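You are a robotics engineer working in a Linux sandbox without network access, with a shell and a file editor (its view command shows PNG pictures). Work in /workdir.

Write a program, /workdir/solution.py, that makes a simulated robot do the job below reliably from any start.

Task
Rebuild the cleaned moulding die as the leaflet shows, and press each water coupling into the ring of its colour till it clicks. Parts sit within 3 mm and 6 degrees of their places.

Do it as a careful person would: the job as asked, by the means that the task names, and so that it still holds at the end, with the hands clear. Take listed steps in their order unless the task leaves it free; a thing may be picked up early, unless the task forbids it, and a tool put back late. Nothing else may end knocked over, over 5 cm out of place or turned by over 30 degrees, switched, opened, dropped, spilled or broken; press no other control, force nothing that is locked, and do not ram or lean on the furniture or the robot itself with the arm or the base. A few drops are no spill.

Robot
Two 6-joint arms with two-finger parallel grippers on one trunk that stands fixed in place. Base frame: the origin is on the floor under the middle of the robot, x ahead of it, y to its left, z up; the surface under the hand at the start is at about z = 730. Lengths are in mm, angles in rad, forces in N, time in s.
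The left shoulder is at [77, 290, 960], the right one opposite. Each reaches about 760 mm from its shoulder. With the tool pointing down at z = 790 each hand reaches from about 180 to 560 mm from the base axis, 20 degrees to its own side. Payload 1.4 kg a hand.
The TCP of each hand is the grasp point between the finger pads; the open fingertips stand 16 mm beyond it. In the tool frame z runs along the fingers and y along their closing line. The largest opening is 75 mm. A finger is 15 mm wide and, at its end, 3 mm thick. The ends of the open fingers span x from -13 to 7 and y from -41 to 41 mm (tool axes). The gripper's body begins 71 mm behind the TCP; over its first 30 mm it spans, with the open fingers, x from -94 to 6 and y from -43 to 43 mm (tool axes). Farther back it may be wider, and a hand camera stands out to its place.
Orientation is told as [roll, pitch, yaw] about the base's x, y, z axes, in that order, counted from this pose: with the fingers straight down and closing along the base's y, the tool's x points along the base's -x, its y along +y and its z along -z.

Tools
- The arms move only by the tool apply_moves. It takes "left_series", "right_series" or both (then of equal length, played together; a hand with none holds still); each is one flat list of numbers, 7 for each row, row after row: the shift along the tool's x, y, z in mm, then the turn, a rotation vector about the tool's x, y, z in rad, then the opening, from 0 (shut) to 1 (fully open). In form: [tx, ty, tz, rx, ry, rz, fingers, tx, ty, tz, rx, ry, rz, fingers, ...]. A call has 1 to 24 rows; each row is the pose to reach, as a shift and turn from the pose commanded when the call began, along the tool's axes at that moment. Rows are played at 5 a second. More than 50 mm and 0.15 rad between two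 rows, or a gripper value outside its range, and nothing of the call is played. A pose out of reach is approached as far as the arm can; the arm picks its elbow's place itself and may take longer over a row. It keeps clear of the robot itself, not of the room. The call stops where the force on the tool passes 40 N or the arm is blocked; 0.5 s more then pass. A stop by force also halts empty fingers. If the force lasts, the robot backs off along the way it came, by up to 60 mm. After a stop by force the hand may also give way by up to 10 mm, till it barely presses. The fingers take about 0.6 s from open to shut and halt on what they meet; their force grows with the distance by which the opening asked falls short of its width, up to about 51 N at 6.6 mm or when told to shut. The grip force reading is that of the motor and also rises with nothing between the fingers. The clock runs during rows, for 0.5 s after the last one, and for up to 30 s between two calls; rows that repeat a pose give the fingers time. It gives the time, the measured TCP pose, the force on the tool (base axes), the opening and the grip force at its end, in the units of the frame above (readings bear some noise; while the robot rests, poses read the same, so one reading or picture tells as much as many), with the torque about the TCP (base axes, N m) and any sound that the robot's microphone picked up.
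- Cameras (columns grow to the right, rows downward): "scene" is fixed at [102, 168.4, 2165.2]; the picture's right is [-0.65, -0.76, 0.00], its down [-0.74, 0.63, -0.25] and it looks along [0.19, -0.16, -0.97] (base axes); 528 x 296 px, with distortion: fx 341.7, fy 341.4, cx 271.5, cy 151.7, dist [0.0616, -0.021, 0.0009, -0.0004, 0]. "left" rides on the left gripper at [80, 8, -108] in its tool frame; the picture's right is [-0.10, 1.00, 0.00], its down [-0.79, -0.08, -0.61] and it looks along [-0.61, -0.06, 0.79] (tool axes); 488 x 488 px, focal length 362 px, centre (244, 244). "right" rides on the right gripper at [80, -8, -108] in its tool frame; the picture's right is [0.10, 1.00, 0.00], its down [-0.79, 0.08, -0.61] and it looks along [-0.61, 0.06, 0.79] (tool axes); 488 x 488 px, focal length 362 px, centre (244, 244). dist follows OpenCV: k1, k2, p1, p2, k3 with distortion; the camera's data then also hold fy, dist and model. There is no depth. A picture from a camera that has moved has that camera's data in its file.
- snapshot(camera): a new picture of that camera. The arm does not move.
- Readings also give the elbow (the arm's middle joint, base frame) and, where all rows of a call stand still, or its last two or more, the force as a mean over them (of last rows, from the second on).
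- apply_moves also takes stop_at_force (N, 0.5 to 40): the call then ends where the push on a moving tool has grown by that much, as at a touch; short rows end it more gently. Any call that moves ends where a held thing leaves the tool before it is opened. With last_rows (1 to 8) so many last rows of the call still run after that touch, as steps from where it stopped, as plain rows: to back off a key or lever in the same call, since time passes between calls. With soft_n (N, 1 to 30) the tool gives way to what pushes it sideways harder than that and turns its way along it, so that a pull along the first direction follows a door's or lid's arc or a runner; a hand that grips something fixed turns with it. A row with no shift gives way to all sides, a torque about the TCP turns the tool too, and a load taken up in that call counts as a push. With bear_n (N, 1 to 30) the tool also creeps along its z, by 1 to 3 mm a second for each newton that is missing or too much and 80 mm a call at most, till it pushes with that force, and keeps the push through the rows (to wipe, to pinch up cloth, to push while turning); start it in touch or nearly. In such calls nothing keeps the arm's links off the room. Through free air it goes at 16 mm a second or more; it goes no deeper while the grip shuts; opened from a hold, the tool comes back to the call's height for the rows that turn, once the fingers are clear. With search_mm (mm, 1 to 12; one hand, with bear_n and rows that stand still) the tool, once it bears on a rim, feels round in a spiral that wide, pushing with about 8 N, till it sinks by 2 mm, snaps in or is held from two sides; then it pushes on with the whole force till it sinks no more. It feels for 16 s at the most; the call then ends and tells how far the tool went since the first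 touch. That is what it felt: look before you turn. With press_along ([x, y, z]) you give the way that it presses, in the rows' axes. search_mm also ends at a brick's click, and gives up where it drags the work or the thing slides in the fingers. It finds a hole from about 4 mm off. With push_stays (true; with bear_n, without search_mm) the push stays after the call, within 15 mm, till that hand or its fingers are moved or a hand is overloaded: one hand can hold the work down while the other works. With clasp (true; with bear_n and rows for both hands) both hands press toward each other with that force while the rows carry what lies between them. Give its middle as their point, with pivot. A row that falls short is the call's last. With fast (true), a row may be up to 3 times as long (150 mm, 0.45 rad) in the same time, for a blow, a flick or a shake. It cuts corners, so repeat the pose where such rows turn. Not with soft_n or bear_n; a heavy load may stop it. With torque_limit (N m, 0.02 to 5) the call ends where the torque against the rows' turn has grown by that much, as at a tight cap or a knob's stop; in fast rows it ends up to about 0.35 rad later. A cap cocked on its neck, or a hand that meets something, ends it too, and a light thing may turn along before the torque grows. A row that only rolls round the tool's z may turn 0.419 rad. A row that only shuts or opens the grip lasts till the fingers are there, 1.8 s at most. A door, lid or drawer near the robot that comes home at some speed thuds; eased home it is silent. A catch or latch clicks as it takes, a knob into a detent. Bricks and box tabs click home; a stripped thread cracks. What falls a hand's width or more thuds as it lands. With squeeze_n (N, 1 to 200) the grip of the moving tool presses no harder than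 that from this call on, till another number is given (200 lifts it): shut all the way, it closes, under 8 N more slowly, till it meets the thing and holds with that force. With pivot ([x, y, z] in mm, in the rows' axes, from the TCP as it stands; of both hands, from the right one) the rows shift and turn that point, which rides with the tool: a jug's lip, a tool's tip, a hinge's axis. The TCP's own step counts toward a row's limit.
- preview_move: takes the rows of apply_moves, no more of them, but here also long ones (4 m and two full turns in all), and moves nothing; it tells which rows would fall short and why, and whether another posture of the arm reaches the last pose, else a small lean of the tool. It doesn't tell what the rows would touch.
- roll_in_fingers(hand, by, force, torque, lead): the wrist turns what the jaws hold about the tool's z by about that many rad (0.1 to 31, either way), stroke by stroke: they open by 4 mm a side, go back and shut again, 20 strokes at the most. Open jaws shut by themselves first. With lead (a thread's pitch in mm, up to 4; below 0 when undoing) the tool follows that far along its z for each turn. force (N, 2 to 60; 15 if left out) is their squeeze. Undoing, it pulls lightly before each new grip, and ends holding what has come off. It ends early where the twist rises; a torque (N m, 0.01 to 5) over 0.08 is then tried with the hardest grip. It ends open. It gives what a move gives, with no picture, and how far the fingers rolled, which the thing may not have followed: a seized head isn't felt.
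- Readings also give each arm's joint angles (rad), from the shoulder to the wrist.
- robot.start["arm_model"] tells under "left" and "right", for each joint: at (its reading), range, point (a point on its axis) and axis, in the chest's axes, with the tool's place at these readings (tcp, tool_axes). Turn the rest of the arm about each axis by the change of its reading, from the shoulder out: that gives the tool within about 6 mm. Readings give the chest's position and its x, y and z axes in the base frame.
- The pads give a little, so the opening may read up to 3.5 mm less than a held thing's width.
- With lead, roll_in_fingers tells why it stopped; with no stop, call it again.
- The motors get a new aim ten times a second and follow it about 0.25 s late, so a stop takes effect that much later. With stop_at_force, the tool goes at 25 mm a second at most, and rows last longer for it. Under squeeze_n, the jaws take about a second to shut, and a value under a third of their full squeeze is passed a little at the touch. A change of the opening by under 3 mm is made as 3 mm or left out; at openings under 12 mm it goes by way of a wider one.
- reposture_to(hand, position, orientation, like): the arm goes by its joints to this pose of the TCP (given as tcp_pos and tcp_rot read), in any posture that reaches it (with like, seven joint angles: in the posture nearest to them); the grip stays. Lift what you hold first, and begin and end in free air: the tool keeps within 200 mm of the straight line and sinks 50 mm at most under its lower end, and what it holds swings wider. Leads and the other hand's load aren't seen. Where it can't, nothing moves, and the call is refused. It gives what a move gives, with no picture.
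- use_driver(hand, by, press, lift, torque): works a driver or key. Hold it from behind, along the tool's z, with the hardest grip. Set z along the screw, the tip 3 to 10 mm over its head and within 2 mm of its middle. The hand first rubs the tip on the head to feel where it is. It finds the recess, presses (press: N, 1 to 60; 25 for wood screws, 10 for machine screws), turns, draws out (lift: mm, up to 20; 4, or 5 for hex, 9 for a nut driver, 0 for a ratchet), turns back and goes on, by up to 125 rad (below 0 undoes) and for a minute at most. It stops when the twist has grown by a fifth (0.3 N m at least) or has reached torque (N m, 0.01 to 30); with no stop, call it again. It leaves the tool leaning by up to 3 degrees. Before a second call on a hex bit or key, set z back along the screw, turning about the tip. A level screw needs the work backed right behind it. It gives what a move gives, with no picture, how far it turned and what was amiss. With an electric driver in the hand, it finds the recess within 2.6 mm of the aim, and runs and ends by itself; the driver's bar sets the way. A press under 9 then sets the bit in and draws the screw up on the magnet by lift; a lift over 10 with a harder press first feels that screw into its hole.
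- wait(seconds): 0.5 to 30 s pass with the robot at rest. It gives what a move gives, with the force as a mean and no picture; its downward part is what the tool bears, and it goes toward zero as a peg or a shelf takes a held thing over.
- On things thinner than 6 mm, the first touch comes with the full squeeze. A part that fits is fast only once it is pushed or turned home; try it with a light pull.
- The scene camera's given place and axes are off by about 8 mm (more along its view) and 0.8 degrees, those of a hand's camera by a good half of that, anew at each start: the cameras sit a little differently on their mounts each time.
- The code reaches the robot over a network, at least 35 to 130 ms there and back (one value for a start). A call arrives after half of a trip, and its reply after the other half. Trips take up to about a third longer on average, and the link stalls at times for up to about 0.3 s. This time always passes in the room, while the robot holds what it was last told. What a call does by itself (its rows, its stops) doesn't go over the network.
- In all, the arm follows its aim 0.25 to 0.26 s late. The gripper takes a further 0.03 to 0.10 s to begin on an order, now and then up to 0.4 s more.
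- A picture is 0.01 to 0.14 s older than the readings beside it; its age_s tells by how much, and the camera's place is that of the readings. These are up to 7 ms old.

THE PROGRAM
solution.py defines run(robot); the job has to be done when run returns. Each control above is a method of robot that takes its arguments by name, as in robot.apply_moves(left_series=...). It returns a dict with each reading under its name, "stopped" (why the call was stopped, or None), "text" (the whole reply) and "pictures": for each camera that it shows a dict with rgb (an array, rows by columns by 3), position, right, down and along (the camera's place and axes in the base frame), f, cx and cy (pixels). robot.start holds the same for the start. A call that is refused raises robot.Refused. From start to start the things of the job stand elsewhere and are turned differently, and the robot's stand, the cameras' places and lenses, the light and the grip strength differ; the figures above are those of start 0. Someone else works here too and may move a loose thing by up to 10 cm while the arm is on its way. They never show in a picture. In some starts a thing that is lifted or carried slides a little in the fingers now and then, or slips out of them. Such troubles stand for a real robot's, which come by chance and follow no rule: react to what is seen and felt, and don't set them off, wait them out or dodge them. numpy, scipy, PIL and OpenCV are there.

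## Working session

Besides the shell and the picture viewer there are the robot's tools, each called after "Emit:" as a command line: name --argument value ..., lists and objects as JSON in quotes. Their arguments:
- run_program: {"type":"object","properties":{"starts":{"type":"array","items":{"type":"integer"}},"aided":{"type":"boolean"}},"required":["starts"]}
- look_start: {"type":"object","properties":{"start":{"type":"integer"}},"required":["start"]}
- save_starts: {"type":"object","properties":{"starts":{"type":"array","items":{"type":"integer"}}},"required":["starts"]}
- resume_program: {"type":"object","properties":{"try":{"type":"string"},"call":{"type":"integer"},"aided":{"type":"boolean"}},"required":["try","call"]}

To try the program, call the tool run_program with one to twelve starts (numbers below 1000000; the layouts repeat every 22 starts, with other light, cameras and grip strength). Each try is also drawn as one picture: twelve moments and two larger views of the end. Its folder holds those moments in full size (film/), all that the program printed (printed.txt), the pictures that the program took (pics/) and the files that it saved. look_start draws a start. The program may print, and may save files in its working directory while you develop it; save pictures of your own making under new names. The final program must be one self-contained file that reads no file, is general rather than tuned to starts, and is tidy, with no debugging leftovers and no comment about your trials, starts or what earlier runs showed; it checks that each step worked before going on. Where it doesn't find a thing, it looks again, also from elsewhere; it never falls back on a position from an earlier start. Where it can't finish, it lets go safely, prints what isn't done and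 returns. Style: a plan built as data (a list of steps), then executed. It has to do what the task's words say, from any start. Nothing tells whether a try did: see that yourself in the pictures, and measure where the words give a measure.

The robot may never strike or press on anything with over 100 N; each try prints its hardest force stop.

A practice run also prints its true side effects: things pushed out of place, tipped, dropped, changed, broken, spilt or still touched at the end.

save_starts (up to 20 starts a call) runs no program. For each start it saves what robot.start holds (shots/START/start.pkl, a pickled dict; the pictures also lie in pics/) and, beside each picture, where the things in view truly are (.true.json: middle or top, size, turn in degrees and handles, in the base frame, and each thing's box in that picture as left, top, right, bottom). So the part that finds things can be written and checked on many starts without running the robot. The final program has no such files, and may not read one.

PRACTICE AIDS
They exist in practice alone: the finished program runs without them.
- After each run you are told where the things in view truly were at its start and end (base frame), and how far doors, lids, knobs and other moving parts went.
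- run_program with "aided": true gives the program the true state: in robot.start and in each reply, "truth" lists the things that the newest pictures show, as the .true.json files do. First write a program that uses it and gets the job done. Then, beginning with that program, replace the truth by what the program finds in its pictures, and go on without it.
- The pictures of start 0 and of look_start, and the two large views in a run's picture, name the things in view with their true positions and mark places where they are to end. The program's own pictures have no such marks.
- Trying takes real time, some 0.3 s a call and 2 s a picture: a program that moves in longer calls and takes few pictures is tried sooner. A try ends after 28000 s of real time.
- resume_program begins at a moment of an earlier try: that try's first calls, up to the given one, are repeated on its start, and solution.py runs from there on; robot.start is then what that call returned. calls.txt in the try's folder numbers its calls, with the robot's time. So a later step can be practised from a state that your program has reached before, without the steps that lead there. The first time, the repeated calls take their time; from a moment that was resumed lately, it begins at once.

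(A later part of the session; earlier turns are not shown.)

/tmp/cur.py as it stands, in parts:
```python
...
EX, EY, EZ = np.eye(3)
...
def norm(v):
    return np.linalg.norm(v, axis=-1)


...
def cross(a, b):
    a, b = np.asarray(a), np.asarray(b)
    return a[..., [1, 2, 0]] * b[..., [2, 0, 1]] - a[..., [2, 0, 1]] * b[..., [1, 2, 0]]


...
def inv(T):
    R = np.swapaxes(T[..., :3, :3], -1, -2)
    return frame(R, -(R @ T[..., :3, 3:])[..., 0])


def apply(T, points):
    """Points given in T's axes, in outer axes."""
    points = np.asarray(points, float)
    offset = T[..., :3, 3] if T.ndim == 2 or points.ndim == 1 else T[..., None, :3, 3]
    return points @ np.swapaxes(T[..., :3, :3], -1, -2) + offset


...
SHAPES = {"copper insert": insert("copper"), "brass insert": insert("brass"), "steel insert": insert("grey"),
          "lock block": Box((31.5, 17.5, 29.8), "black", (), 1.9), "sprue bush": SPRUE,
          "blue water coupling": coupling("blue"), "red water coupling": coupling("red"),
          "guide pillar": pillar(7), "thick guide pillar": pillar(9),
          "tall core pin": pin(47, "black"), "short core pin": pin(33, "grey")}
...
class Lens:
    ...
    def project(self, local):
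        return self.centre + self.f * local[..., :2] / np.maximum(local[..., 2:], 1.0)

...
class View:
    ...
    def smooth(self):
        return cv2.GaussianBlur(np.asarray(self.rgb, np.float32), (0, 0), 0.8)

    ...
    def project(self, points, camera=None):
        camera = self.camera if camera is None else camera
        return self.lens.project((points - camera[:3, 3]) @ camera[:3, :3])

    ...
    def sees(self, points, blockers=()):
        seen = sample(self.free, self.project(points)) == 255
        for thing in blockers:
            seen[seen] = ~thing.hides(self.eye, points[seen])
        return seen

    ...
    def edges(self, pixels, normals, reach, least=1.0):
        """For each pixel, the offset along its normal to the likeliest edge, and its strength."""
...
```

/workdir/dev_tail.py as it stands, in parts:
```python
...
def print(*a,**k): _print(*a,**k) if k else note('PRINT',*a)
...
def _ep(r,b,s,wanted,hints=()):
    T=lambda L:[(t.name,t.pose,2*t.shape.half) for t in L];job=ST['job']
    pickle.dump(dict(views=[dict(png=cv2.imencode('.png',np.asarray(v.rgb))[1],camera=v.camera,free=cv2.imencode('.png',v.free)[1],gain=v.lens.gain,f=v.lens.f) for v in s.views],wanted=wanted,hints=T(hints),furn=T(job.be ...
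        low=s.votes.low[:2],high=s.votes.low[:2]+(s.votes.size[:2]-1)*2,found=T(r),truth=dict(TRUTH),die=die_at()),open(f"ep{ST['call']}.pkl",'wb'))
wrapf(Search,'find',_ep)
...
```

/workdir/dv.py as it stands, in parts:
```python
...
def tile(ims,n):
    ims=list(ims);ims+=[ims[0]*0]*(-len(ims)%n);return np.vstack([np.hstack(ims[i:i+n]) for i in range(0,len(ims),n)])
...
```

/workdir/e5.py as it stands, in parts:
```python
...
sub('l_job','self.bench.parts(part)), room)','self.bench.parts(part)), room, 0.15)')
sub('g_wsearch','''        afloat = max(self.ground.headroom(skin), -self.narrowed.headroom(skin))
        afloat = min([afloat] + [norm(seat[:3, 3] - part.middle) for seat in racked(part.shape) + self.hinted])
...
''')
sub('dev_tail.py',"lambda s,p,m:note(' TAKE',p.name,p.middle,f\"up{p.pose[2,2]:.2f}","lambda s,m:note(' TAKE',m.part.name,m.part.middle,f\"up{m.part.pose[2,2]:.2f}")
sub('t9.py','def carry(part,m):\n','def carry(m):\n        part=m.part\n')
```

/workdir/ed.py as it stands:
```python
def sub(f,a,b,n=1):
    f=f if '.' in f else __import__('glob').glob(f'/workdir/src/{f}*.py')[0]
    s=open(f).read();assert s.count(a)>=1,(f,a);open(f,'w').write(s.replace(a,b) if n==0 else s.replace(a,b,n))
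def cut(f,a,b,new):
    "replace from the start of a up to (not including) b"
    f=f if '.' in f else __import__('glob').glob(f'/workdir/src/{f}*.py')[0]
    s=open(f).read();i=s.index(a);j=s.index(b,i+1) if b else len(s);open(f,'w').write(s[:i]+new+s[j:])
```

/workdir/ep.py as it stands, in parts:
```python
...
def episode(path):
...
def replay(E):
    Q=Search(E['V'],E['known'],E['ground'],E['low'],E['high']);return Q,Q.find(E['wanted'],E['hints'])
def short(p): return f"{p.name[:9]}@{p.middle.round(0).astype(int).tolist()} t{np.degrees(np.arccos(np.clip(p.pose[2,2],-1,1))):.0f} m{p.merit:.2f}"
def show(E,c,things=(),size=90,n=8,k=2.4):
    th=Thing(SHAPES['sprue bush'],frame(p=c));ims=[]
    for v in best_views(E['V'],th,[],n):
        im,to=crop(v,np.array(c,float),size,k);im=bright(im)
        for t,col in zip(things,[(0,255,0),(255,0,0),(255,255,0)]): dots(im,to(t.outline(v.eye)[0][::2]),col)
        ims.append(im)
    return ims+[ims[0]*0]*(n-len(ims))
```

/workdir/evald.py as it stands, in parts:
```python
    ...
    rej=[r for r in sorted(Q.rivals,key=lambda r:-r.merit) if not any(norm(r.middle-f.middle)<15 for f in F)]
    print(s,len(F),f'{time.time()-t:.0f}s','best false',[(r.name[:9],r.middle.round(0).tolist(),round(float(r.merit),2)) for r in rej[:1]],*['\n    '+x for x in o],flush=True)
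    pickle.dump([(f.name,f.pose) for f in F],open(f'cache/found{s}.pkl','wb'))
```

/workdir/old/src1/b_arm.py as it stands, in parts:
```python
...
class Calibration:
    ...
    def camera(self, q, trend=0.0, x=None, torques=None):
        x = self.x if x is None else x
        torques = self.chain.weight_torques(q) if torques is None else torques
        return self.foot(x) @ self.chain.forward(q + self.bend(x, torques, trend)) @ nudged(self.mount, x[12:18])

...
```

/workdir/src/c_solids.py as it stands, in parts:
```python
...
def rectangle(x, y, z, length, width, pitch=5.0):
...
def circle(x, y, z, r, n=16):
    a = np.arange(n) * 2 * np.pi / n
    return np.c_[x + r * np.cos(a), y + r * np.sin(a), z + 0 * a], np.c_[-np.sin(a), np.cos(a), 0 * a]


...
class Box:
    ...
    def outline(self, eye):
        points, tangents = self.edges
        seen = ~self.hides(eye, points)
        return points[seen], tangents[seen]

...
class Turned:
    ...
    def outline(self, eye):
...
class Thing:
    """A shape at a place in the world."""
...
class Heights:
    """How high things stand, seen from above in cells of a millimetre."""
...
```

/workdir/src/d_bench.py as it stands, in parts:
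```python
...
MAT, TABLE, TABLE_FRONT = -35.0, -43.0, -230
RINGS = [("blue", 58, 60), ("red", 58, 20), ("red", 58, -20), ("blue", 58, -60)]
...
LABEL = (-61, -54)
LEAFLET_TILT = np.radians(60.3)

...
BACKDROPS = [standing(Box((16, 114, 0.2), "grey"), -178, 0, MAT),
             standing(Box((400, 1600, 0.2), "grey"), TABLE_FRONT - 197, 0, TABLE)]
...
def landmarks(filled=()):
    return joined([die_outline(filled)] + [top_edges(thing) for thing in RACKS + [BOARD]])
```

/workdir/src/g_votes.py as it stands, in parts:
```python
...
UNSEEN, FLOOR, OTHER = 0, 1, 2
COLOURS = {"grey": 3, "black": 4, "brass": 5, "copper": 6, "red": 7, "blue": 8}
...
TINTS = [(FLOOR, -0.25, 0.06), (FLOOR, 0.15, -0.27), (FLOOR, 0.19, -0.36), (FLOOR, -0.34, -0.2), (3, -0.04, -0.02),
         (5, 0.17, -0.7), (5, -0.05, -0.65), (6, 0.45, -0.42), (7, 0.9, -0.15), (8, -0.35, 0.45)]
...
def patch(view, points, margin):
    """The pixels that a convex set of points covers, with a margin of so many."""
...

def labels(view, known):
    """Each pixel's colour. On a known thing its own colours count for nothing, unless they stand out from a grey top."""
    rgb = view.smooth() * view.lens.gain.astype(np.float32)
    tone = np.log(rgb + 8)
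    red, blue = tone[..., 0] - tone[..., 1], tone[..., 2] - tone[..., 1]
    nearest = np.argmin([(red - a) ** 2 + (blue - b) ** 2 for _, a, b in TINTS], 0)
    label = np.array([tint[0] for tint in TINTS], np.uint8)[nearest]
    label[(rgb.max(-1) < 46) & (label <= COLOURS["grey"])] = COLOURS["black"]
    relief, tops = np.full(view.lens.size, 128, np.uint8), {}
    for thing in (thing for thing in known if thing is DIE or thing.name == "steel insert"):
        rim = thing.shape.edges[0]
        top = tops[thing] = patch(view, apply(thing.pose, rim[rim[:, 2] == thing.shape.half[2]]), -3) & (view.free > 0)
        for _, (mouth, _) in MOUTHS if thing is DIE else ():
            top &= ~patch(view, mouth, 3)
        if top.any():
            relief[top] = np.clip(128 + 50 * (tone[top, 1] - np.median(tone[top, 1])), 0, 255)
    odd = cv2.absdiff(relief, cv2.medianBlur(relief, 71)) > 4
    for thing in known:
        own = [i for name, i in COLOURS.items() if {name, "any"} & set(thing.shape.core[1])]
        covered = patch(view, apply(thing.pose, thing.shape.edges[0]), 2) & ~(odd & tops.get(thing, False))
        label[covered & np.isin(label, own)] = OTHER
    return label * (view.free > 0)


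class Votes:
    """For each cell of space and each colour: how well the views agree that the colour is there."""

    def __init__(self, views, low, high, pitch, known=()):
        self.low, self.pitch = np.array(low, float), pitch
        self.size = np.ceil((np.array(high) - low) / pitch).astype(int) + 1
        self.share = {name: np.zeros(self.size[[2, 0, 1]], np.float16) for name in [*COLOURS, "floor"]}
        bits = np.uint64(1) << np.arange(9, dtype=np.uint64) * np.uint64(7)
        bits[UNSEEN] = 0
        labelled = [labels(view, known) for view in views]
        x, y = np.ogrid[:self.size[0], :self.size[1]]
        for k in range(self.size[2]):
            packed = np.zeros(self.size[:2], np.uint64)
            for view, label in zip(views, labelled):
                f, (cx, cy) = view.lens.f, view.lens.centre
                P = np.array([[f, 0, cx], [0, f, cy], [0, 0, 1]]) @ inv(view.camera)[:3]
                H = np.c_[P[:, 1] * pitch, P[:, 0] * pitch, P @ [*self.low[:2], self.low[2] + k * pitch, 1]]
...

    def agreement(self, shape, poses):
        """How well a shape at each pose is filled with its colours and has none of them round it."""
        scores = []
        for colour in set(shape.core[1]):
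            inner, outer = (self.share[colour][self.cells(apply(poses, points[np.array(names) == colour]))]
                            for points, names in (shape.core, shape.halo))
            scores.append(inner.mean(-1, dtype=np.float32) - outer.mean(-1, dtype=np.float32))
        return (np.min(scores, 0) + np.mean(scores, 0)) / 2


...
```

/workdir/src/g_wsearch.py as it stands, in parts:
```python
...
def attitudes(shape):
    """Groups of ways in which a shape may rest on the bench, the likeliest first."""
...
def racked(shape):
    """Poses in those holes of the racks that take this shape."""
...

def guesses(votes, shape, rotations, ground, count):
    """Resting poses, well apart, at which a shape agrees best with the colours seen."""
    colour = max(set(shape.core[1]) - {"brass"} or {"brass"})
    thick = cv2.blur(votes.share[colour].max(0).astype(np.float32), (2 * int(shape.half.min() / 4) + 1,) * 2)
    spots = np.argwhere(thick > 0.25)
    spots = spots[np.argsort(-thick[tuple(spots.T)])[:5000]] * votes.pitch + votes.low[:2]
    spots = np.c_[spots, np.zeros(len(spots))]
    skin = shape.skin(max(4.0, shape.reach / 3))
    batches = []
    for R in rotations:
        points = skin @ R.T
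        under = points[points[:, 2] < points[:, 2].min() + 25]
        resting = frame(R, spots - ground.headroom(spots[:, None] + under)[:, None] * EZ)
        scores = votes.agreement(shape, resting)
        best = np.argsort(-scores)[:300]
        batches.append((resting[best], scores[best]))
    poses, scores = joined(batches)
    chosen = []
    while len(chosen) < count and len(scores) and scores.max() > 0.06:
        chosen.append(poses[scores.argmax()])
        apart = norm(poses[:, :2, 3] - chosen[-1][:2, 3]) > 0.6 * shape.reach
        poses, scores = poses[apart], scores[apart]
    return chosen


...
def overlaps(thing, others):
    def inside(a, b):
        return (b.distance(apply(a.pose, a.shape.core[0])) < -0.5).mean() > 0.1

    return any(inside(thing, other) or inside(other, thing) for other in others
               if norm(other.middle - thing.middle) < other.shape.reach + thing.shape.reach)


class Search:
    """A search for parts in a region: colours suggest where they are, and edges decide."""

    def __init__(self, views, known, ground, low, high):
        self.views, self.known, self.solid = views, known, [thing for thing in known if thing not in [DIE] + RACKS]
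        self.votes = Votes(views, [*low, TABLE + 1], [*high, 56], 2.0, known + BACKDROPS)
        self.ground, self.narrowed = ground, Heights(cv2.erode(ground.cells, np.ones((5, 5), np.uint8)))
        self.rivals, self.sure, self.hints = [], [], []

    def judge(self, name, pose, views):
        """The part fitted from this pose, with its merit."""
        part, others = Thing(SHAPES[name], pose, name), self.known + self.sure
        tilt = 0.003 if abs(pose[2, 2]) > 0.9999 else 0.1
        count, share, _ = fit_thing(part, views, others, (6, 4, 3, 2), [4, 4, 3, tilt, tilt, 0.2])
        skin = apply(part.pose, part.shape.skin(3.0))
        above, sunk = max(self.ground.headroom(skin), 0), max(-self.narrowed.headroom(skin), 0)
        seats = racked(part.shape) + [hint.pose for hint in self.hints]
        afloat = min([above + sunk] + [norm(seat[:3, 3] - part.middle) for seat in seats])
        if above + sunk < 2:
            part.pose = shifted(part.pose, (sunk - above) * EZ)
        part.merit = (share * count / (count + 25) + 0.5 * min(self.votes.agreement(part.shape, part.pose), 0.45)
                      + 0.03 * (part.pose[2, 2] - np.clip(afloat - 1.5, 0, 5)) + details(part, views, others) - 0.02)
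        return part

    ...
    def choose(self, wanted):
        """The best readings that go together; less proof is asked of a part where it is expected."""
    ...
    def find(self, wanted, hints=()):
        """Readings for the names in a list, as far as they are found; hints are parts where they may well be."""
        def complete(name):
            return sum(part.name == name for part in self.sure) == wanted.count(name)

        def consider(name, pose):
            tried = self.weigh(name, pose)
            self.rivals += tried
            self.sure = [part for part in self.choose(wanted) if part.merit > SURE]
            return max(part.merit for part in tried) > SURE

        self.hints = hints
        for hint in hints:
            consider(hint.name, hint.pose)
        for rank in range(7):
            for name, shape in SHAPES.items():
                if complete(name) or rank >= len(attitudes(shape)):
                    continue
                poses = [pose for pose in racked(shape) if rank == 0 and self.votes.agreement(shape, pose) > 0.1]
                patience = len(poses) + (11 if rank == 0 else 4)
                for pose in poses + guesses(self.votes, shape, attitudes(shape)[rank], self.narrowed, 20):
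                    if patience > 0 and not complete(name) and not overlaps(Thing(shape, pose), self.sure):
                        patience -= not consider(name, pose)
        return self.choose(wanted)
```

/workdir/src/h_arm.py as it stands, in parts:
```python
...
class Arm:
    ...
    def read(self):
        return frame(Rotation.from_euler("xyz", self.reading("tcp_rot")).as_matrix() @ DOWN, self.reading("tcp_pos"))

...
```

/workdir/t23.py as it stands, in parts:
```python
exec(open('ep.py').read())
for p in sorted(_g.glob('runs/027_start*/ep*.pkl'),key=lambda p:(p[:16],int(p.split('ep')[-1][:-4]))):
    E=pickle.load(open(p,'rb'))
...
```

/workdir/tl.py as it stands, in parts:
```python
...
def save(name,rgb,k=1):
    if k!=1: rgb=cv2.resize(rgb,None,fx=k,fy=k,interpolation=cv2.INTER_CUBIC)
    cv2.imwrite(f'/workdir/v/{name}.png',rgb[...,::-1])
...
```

View /workdir/v/t.png

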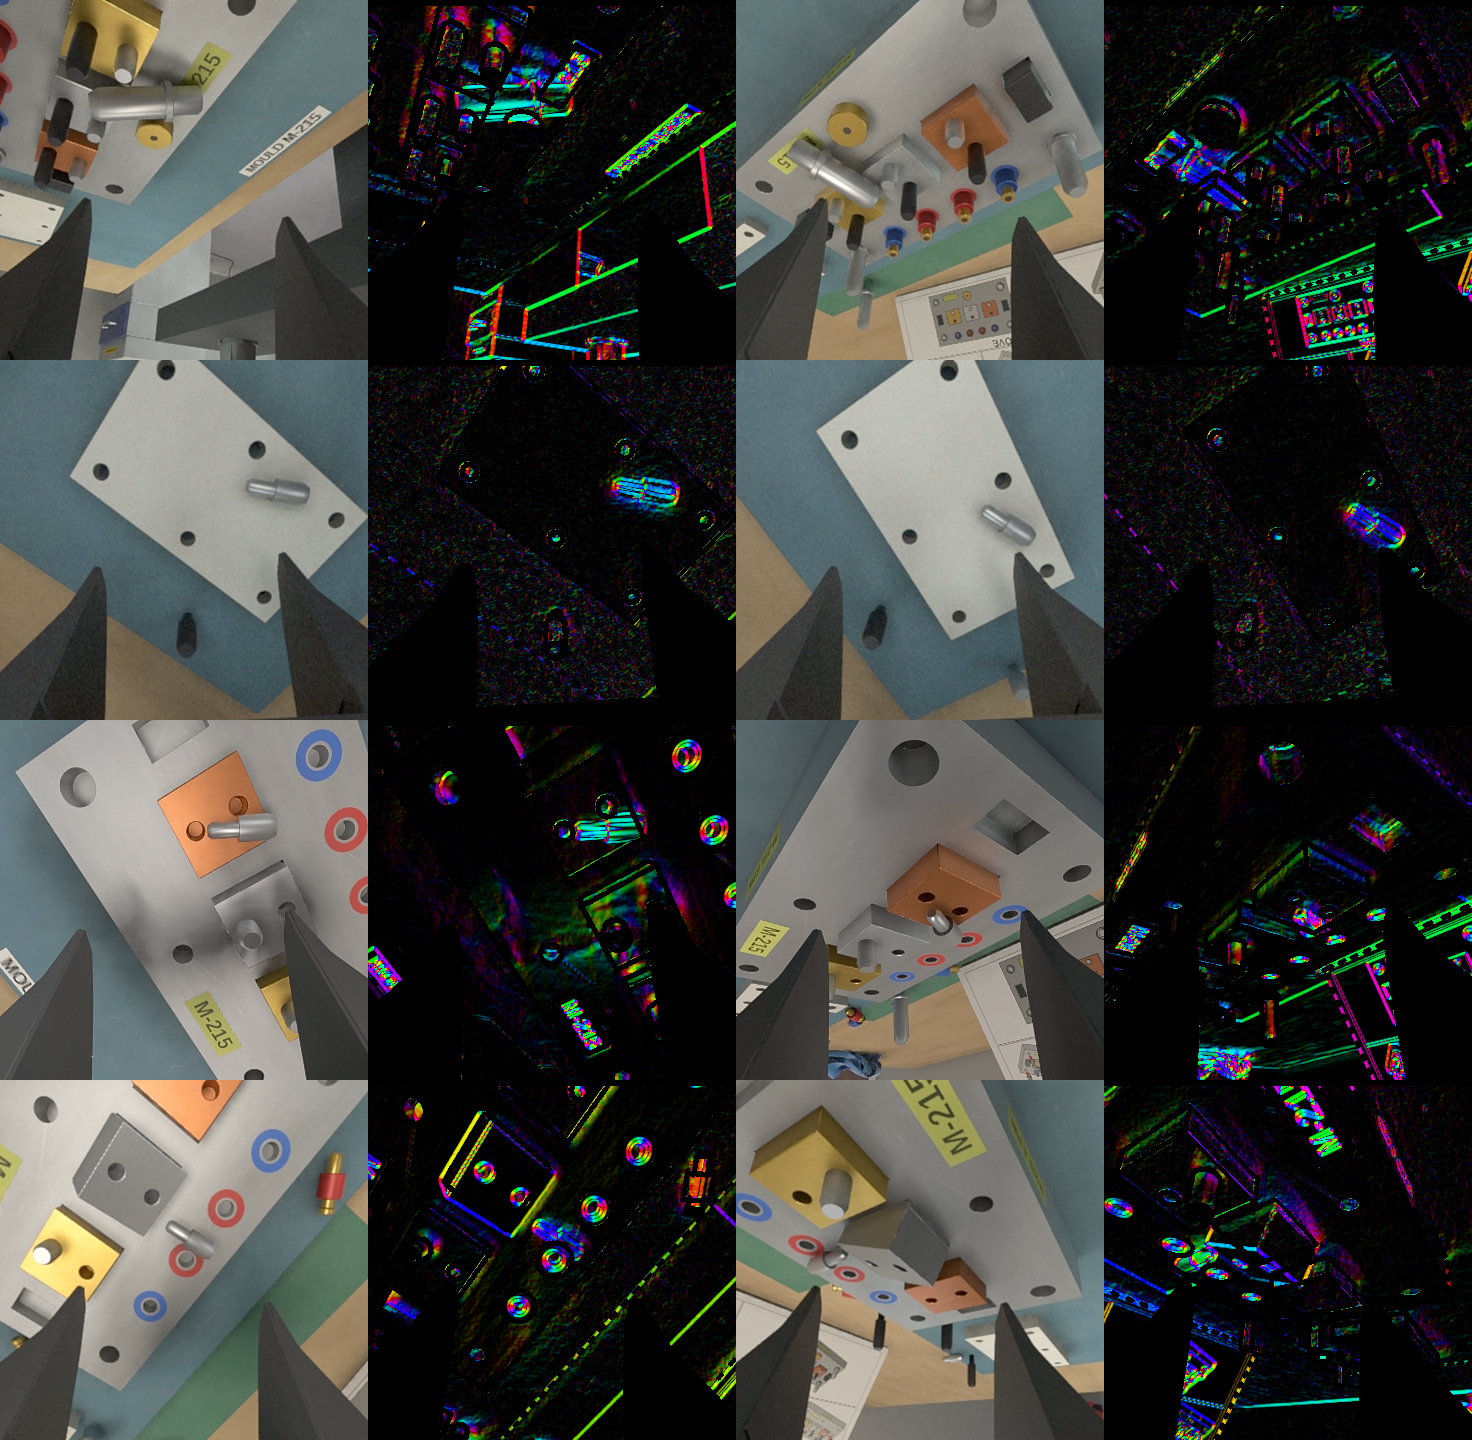

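```bash
cd /workdir; cp -r src old/src_027; cat > e7.py <<'E'
from ed import *
cut('g_votes','def labels(view, known):','class Votes:','''def labels(view, known):
    """Each pixel's colour. On the nearest known thing, that thing's own colours count for nothing."""
    rgb = view.smooth() * view.lens.gain.astype(np.float32)
    tone = np.log(rgb + 8)
    red, blue = tone[..., 0] - tone[..., 1], tone[..., 2] - tone[..., 1]
    nearest = np.argmin([(red - a) ** 2 + (blue - b) ** 2 for _, a, b in TINTS], 0)
    label = np.array([tint[0] for tint in TINTS], np.uint8)[nearest]
    label[(rgb.max(-1) < 46) & (label <= COLOURS["grey"])] = COLOURS["black"]
    for thing in known:
        own = [i for name, i in COLOURS.items() if {name, "any"} & set(thing.shape.core[1])]
        label[patch(view, apply(thing.pose, thing.shape.edges[0]), 2) & np.isin(label, own)] = OTHER
    return label * (view.free > 0)


def strokes(view, known):
    """For each pixel: a matrix that tells how well a direction in space runs along an edge that no known thing explains."""
    tone, explained = view.logarithm.mean(-1, dtype=np.float32) / 800, np.zeros(view.lens.size, np.uint8)
    for points, tangents in [landmarks()] + [thing.outline(view.eye) for thing in known]:
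        ends = view.project(points[:, None] + tangents[:, None] * [[-2.5], [2.5]])[view.sees(points, known)]
        cv2.polylines(explained, np.rint(ends).astype(np.int32), False, 1, 4)
    for points in PRINTS + [apply(thing.pose, thing.shape.edges[0]) for thing in known if isinstance(thing.shape, Turned)]:
        explained |= patch(view, points, 0)
    slope = np.dstack([cv2.Sobel(tone, -1, 1, 0), cv2.Sobel(tone, -1, 0, 1)])
    weight = (explained == 0) * (view.free > 0) / (norm(slope) ** 2 + 1.5 ** 2)
    rays = view.rays(np.indices(view.lens.size).T)
    along = cross(rays, slope @ view.camera[:3, :2].T)
    across = cross(rays, along)
    matrices = along[..., None] * along[..., None, :] - across[..., None] * across[..., None, :]
    return cv2.GaussianBlur(np.float32(weight[..., None] * matrices.reshape(*view.lens.size, 9)), (0, 0), 1.3)


class Grid:
    """Cells of space between two corners."""

    def __init__(self, low, high, pitch):
        self.low, self.pitch = np.array(low, float), pitch
        self.size = np.ceil((np.array(high) - low) / pitch).astype(int) + 1

    def cells(self, points):
        index = np.clip(np.rint((points - self.low) / self.pitch).astype(int), 0, self.size - 1)
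        return index[..., 2], index[..., 0], index[..., 1]

    def layer(self, k, view, image):
        """What a view's image shows in one layer of cells, and which of them are neither too near nor too far."""
        f, (cx, cy), (x, y) = view.lens.f, view.lens.centre, np.ogrid[:self.size[0], :self.size[1]]
        P = np.array([[f, 0, cx], [0, f, cy], [0, 0, 1]]) @ inv(view.camera)[:3]
        H = np.c_[P[:, 1] * self.pitch, P[:, 0] * self.pitch, P @ [*self.low[:2], self.low[2] + k * self.pitch, 1]]
        depth = H[2, 0] * y + (H[2, 1] * x + H[2, 2])
        seen = cv2.warpPerspective(image, H, depth.shape[::-1], flags=cv2.WARP_INVERSE_MAP | cv2.INTER_NEAREST)
        return seen, (depth > 40) & (depth < 520)


class Grain(Grid):
    """For each cell of space: the direction in which the views agree that unexplained edges run there."""

    def __init__(self, views, low, high, pitch, known):
        super().__init__(low, high, pitch)
        self.matrices = np.zeros((*self.size[[2, 0, 1]], 9), np.float32)
        counts = np.ones(self.size[[2, 0, 1]], np.float32)
        for view in views:
            image = np.dstack([strokes(view, known), np.float32(view.free > 0)])
            for k in range(self.size[2]):
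                seen, near = self.layer(k, view, image)
                self.matrices[k] += seen[..., :9] * near[..., None]
                counts[k] += seen[..., 9] * near
        self.matrices /= counts[..., None]

    def promise(self, shape):
        """From above: where the shape may be."""
        return 2 * cv2.blur(np.array([norm(layer) for layer in self.matrices]).max(0), (int(shape.half[0] * 1.2) | 1,) * 2)

    def agreement(self, shape, poses):
        """How well the grain follows a block's edges, or runs along a round part and not past it."""
        def along(points, tangents):
            tangents = tangents @ np.swapaxes(poses[..., :3, :3], -1, -2)
            matrices = self.matrices[self.cells(apply(poses, points))].reshape(*poses.shape[:-2], -1, 3, 3)
            return np.einsum("...i,...ij,...j", tangents, matrices, tangents).mean(-1)

        if isinstance(shape, Box):
            return 3 * along(*[column[::4] for column in shape.edges])
        return 2 * (along(shape.core[0][::2], EZ[None]) - along(shape.halo[0][::2], EZ[None]))


''')
cut('g_votes','class Votes:','    def agreement(self, shape, poses):\n        """How well a shape at each','''class Votes(Grid):
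    """For each cell of space and each colour: how well the views agree that the colour is there."""

    def __init__(self, views, low, high, pitch, known=()):
        super().__init__(low, high, pitch)
        self.share = {name: np.zeros(self.size[[2, 0, 1]], np.float16) for name in [*COLOURS, "floor"]}
        bits = np.uint64(1) << np.arange(9, dtype=np.uint64) * np.uint64(7)
        bits[UNSEEN] = 0
        labelled = [labels(view, known) for view in views]
        for k in range(self.size[2]):
            packed = sum(bits[np.multiply(*self.layer(k, view, label))] for view, label in zip(views, labelled))
            counts = [np.uint8(packed >> np.uint64(7 * i) & np.uint64(127)) for i in range(9)]
            rest = 0.3 * sum(counts) + 1.2 * counts[FLOOR] + 1
            for name, i in COLOURS.items():
                self.share[name][k] = counts[i] / (0.7 * counts[i] + rest)
            self.share["floor"][k] = counts[FLOOR] / (sum(counts) + 0.5)

    def promise(self, shape):
        """From above: where the shape may be."""
        colour = max(set(shape.core[1]) - {"brass"} or {"brass"})
        return cv2.blur(self.share[colour].max(0).astype(np.float32), (2 * int(shape.half.min() / 4) + 1,) * 2)

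''')
sub('g_wsearch','''    colour = max(set(shape.core[1]) - {"brass"} or {"brass"})
    thick = cv2.blur(votes.share[colour].max(0).astype(np.float32), (2 * int(shape.half.min() / 4) + 1,) * 2)
''','''    thick = votes.promise(shape)
''')
sub('d_bench','LEAFLET_TILT =','PRINTS = [rectangle(*LABEL, 0, 18, 48)[0]] + [circle(x, y, 0, 9)[0] for _, x, y in RINGS]\nLEAFLET_TILT =')
E
cat ed.py; python3 e7.py
cat > t27.py <<'E'
exec(open('ep.py').read())
for p,n,c in [('22/ep2032','thick guide pillar',[-35,-34,17]),('31/ep389','short core pin',[-2,311,-13]),('33/ep468','short core pin',[8,50,20]),('30/ep997','short core pin',[51,-7,6]),('30/ep268','steel insert',[1,0,6]),('22/ep202','copper insert',[0,61,6]),('34/ep825','short core pin',[0,125,6])]:
    E=episode(f'runs/027_start{p}.pkl');t=time.time();sh=SHAPES[n]
    G=Grain(E['V'],[*np.maximum(E['low'],[-140,-400]),MAT],[*np.minimum(E['high'],[120,400]),56],2.,E['known']);t1=time.time()
    nar=Heights(cv2.erode(E['ground'].cells,np.ones((5,5),np.uint8)));pr=G.promise(sh)
    print(p,n,c,f'{t1-t:.1f}s promise {pr[G.cells(np.array(c))[1:]]:.2f} rank',(pr>pr[G.cells(np.array(c))[1:]]).sum())
    for i,R in enumerate(attitudes(sh)):
        t=time.time();g=guesses(G,sh,R,nar,3);print('  ',i,f'{time.time()-t:.1f}s',*[f"{'*' if norm(x[:3,3]-c)<8 else ''}{x[:3,3].round().astype(int).tolist()}{G.agreement(sh,x):.2f}" for x in g])
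E
ulimit -v 2500000; export OMP_NUM_THREADS=1; python3 t27.py
```

```text
def sub(f,a,b,n=1):
    f=f if '.' in f else __import__('glob').glob(f'/workdir/src/{f}*.py')[0]
    s=open(f).read();assert s.count(a)>=1,(f,a);open(f,'w').write(s.replace(a,b) if n==0 else s.replace(a,b,n))
def cut(f,a,b,new):
    "replace from the start of a up to (not including) b"
    f=f if '.' in f else __import__('glob').glob(f'/workdir/src/{f}*.py')[0]
    s=open(f).read();i=s.index(a);j=s.index(b,i+1) if b else len(s);open(f,'w').write(s[:i]+new+s[j:])
22/ep2032 thick guide pillar [-35, -34, 17] 5.9s promise 0.80 rank 57
   0 0.1s [94, -66, 1]0.06
   1 1.6s *[-36, -36, 21]0.14 [-12, -30, 24]0.11 [-60, -54, 12]0.08
   2 1.2s [88, -130, 2]0.12 [90, -98, 16]0.11 [88, -154, 2]0.10
   3 2.5s [-28, -38, 18]0.18 [-50, -40, 16]0.14 [-16, -18, 23]0.10
   4 2.3s [-30, -30, 26]0.16 [88, -122, 11]0.14 [88, -94, 14]0.12
   5 0.1s [84, -82, 36]0.08 [86, -46, 30]0.07
31/ep389 short core pin [-2, 311, -13] 1.2s promise 1.15 rank 2
   0 0.1s
   1 1.1s *[-3, 310, -13]0.31 [-11, 326, -13]0.26 [3, 294, -13]0.23
   2 1.1s [87, 112, -19]0.14 [87, 126, -19]0.14 [-7, 326, -3]0.11
   3 2.5s *[-1, 308, -12]0.29 [87, 118, -28]0.25 [-15, 324, -11]0.24
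   4 2.4s *[-3, 310, -8]0.32 [87, 120, -24]0.28 [-7, 328, -8]0.22
   5 0.1s
33/ep468 short core pin [8, 50, 20] 1.5s promise 0.89 rank 34
   0 0.1s [90, -46, -18]0.08 [90, -20, -18]0.07 [90, -68, -18]0.07
   1 1.1s *[12, 52, 20]0.26 [0, 52, 20]0.21 [-10, 56, 20]0.14
   2 1.0s [88, -40, -19]0.13 [88, -28, -19]0.13 [88, -66, -19]0.13
   3 2.1s *[12, 50, 21]0.23 [0, 54, 21]0.19 [120, -58, -28]0.15
   4 2.4s *[8, 48, 25]0.21 [120, 76, -21]0.14 [-10, 54, 25]0.13
   5 0.1s [86, -54, -18]0.08 [86, 128, -18]0.07 [114, 76, -18]0.07
30/ep997 short core pin [51, -7, 6] 1.3s promise 0.91 rank 78
   0 0.1s [-14, 23, 17]0.09 [30, -7, 17]0.08 [-20, -23, 17]0.08
   1 1.2s [28, -3, 6]0.36 *[52, -7, 6]0.28 [-24, -7, 5]0.25
   2 1.2s [-20, 21, 16]0.18 [-20, -23, 16]0.14 [-28, 11, 16]0.12
   3 2.4s [28, -1, 7]0.33 [28, -13, 7]0.26 [-24, -13, 7]0.25
   4 2.4s [-24, -11, 10]0.21 [28, 1, 11]0.21 [-18, 21, 14]0.21
   5 0.1s [-14, 23, 17]0.10 [-16, -21, 17]0.06 [-26, 11, 17]0.06
30/ep268 steel insert [1, 0, 6] 1.0s promise 0.61 rank 3615
   0 0.9s [-2, -58, 0]0.20 [6, 0, 15]0.14 [98, 86, 15]0.12
   1 1.0s [2, 4, 18]0.14 [118, 96, 12]0.13 [-2, -64, 6]0.12
   2 0.9s *[2, 0, 6]0.23 [110, 102, 19]0.18 [84, -114, 14]0.15
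   3 1.1s [98, -82, 21]0.11 *[2, 2, 6]0.11 [108, 12, -14]0.10
   4 0.9s [-12, 0, 21]0.15 [98, -68, 23]0.09 [98, -104, 23]0.08
   5 1.0s *[2, 0, 7]0.12 [100, -26, -13]0.10 [-102, -120, 22]0.09
   6 1.0s [-4, 2, 22]0.10 [0, -64, 7]0.09 [-96, -120, 22]0.07
22/ep202 copper insert [0, 61, 6] 0.9s promise 0.64 rank 2670
   0 0.9s [2, 67, 15]0.23 [2, -59, 0]0.17 [2, 1, 0]0.17
   1 1.0s *[2, 63, 7]0.23 [0, -65, 6]0.14 [2, -3, 6]0.13
   2 0.9s [0, 65, 21]0.16 [6, 87, 23]0.11 [6, 109, 21]0.10
   3 0.9s *[0, 63, 6]0.38 [-108, -89, 14]0.20 [-108, -49, 14]0.19
   4 0.8s [0, 67, 19]0.19 [-134, -91, -12]0.18 [-128, -71, -11]0.16
   5 0.8s [6, 75, 22]0.17 [6, 99, 22]0.11 [-102, -29, 22]0.10
   6 0.8s *[0, 55, 7]0.12 [-4, 101, 22]0.11 [0, -65, 7]0.11
34/ep825 short core pin [0, 125, 6] 4.9s promise 0.75 rank 940
   0 0.1s [-14, -22, 15]0.09 [-2, -104, 2]0.09 [-22, 20, 15]0.07
   1 1.0s [12, -296, -29]0.26 [0, -300, -18]0.23 [16, -286, -29]0.21
   2 1.0s [-16, -22, 15]0.17 [-2, -104, 1]0.16 [-20, 20, 16]0.12
   3 2.2s [6, -294, -25]0.31 [6, -108, 2]0.28 [114, -356, -28]0.22
   4 2.4s [6, -290, -24]0.28 [6, -108, -2]0.24 [-16, -22, 14]0.21
   5 0.1s [-16, -22, 17]0.12 [2, -106, 2]0.09 [-6, -18, 2]0.08
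```

```bash
cd /workdir; cat > e8.py <<'E'
from ed import *
sub('g_wsearch','''        self.votes = Votes(views, [*low, TABLE + 1], [*high, 56], 2.0, known + BACKDROPS)
''','''        self.corners, self.clues = ([*low, TABLE + 1], [*high, 56]), []
''')
sub('g_wsearch','''        part.merit = (share * count / (count + 25) + 0.5 * min(self.votes.agreement(part.shape, part.pose), 0.45)
''','''        agreement = max(clue.agreement(part.shape, part.pose) for clue in self.clues)
        part.merit = (share * count / (count + 25) + 0.5 * min(agreement, 0.45)
''')
cut('g_wsearch','        self.hints = hints\n',None,'''        self.hints = hints
        for kind in (Votes, Grain):
            if all(map(complete, wanted)):
                break
            clue = kind(self.views, *self.corners, 2.0, self.known)
            self.clues.append(clue)
            for hint in hints:
                consider(hint.name, hint.pose)
            for rank, (name, shape) in itertools.product(range(7), SHAPES.items()):
                if complete(name) or rank >= len(attitudes(shape)):
                    continue
                poses = [pose for pose in racked(shape) if rank == 0 and clue.agreement(shape, pose) > 0.1]
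                patience = len(poses) + (11 if rank == 0 else 4)
                for pose in poses + guesses(clue, shape, attitudes(shape)[rank], self.narrowed, 20):
                    if patience > 0 and not complete(name) and not overlaps(Thing(shape, pose), self.sure):
                        patience -= not consider(name, pose)
        return self.choose(wanted)
''')
sub('g_wsearch','def guesses(votes,','def guesses(clue,');sub('g_wsearch','votes.promise','clue.promise');sub('g_wsearch','* votes.pitch + votes.low[:2]','* clue.pitch + clue.low[:2]');sub('g_wsearch','votes.agreement(shape, resting)','clue.agreement(shape, resting)')
sub('g_wsearch','agrees best with the colours seen','agrees best with a clue')
sub('g_wsearch','colours suggest where they are, and edges decide','colours or else the grain suggest where they are, and outlines decide')
sub('g_votes','labels(view, known) for view in views','labels(view, [*known, *BACKDROPS]) for view in views')
sub('g_votes',"On the nearest known thing, that thing's own colours count for nothing.","On a known thing its own colours count for nothing.")
sub('dev_tail.py','low=s.votes.low[:2],high=s.votes.low[:2]+(s.votes.size[:2]-1)*2','low=np.array(s.corners[0][:2]),high=np.array(s.corners[1][:2])')
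E
python3 e8.py; grep -n "Votes(" src/*.py
cat > t28.py <<'E'
exec(open('ep.py').read())
ps=sys.argv[2:] or sorted(_g.glob('runs/027_start*/ep*.pkl'),key=lambda p:(p[:16],int(p.split('ep')[-1][:-4])))
k,n=map(int,sys.argv[1].split('/'))
for p in ps[k::n]:
    p=p if p.startswith('runs') else f'runs/027_start{p}.pkl'
    E=episode(p)
    if len(E['wanted'])>10 or not E['V']: continue
    t=time.time();Q,F=replay(E);old=list(E['found']);o=[]
    for f in F:
        m=[x for x in old if x.name==f.name and norm(x.middle-f.middle)<3 and x.pose[:3,2]@f.pose[:3,2]>.98]
        tr=any(x['name']==f.name and norm(x['p']-f.middle)<4 and abs(x['tilt']-np.degrees(np.arccos(np.clip(f.pose[2,2],-1,1))))<6 for x in E['T'])
        if m: old.remove(m[0]);o+=['=weak '+short(f)]*int(f.merit<.58)
        else: o.append(('+TRUE ' if tr else '+NEW? ')+short(f))
    o+=['-GONE '+short(x) for x in old]
    o+=[f"MISS {x['name'][:9]}{x['p'].tolist()}t{x['tilt']}" for x in E['T'] if not any(f.name==x['name'] and norm(f.middle-x['p'])<6 for f in F)]
    rej=[r for r in sorted(Q.rivals,key=lambda r:-r.merit) if not any(norm(r.middle-f.middle)<15 for f in F)]
    print(p[14:-4],len(E['V']),f'{time.time()-t:.0f}s',*o,*['false '+short(r) for r in rej[:1] if r.merit>.42],flush=True)
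E
ulimit -v 2500000; export OMP_NUM_THREADS=1; python3 t28.py 0/1 22/ep2032 31/ep389 33/ep468 30/ep997 > o1 2>&1 & python3 t28.py 0/1 30/ep268 22/ep202 34/ep254 34/ep825 34/ep653 31/ep444 > o2 2>&1; wait; cat o1 o2
```

```text
src/g_votes.py:112:class Votes(Grid):
src/g_votes.py:164:    votes = Votes(views, [-300, -720, TABLE + 1], [420, 720, TABLE + 31], 3.0)
22/ep2032 29 40s MISS thick gui[-35.0, -34.0, 17.0]t75 false guide pil@[266, -70, 71] t23 m0.51
31/ep389 8 11s +TRUE short cor@[-1, 311, -13] t90 m0.72
33/ep468 9 8s +TRUE short cor@[8, 50, 20] t89 m0.77
30/ep997 8 14s +TRUE steel ins@[1, 0, 7] t23 m0.86 +TRUE short cor@[51, -7, 6] t89 m0.70
30/ep268 6 17s MISS steel ins[1.0, 0.0, 6.0]t24
22/ep202 6 20s +TRUE copper in@[0, 61, 8] t23 m0.94
34/ep254 6 9s +TRUE steel ins@[1, 0, 8] t23 m0.89
34/ep825 30 63s +NEW? short cor@[257, -6, 32] t82 m0.54 +NEW? short cor@[259, 23, 35] t87 m0.53 MISS steel ins[1.0, 0.0, 6.0]t24 MISS short cor[0.0, 125.0, 6.0]t91 MISS short cor[7.0, -111.0, -2.0]t122 false short cor@[123, -557, -33] t109 m0.51
34/ep653 6 24s +TRUE steel ins@[1, 0, 6] t24 m0.82 MISS short cor[0.0, 125.0, 6.0]t91 MISS short cor[7.0, -111.0, -2.0]t122 false short cor@[-3, -104, -2] t45 m0.47
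31/ep444 7 12s +TRUE short cor@[2, -29, 17] t180 m0.52 MISS short cor[-2.0, 311.0, -13.0]t90 false short cor@[-173, 19, -28] t96 m0.44
```

```bash
cd /workdir; python3 - <<'E'
from ed import *
sub('g_votes','''    for points in PRINTS + [apply(thing.pose, thing.shape.edges[0]) for thing in known if isinstance(thing.shape, Turned)]:
''','''    busy = [thing for thing in known if isinstance(thing.shape, Turned) or thing.name == "leaflet"]
    for points in PRINTS + [apply(thing.pose, thing.shape.edges[0]) for thing in busy]:
''')
E
cat > t29.py <<'E'
exec(open('ep.py').read())
ims=[]
for p,c in [('22/ep2032',[-35,-34,17]),('30/ep268',[1,0,6]),('34/ep825',[7,-111,-2]),('31/ep444',[1,-29,16])]:
    E=episode(f'runs/027_start{p}.pkl');Q,F=replay(E)
    R=sorted([r for r in Q.rivals if norm(r.middle-c)<18],key=lambda r:-r.merit);print(p,[short(f) for f in F],len(R),[short(r) for r in R[:4]])
    ims+=show(E,c,R[:1],size=90,n=7,k=2.2)
save('t',tile(ims,7))
E
ulimit -v 2500000; export OMP_NUM_THREADS=1; python3 t29.py
```

```text
22/ep2032 [] 0 []
30/ep268 ['steel ins@[1, 0, 5] t23 m0.73'] 9 ['steel ins@[1, 0, 5] t23 m0.73', 'steel ins@[2, 0, 8] t156 m0.50', 'steel ins@[2, 0, 8] t156 m0.49', 'steel ins@[1, 0, 5] t23 m0.45']
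34/ep825 ['red water@[127, -360, -26] t89 m0.70', 'blue wate@[9, -294, -27] t90 m0.67', 'short cor@[123, -557, -33] t109 m0.51'] 0 []
31/ep444 ['short cor@[2, -29, 17] t180 m0.51'] 7 ['short cor@[2, -29, 17] t180 m0.51', 'short cor@[-1, -31, 17] t170 m0.34', 'short cor@[-2, -30, 17] t14 m0.34', 'short cor@[-4, -26, 17] t0 m0.32']
```

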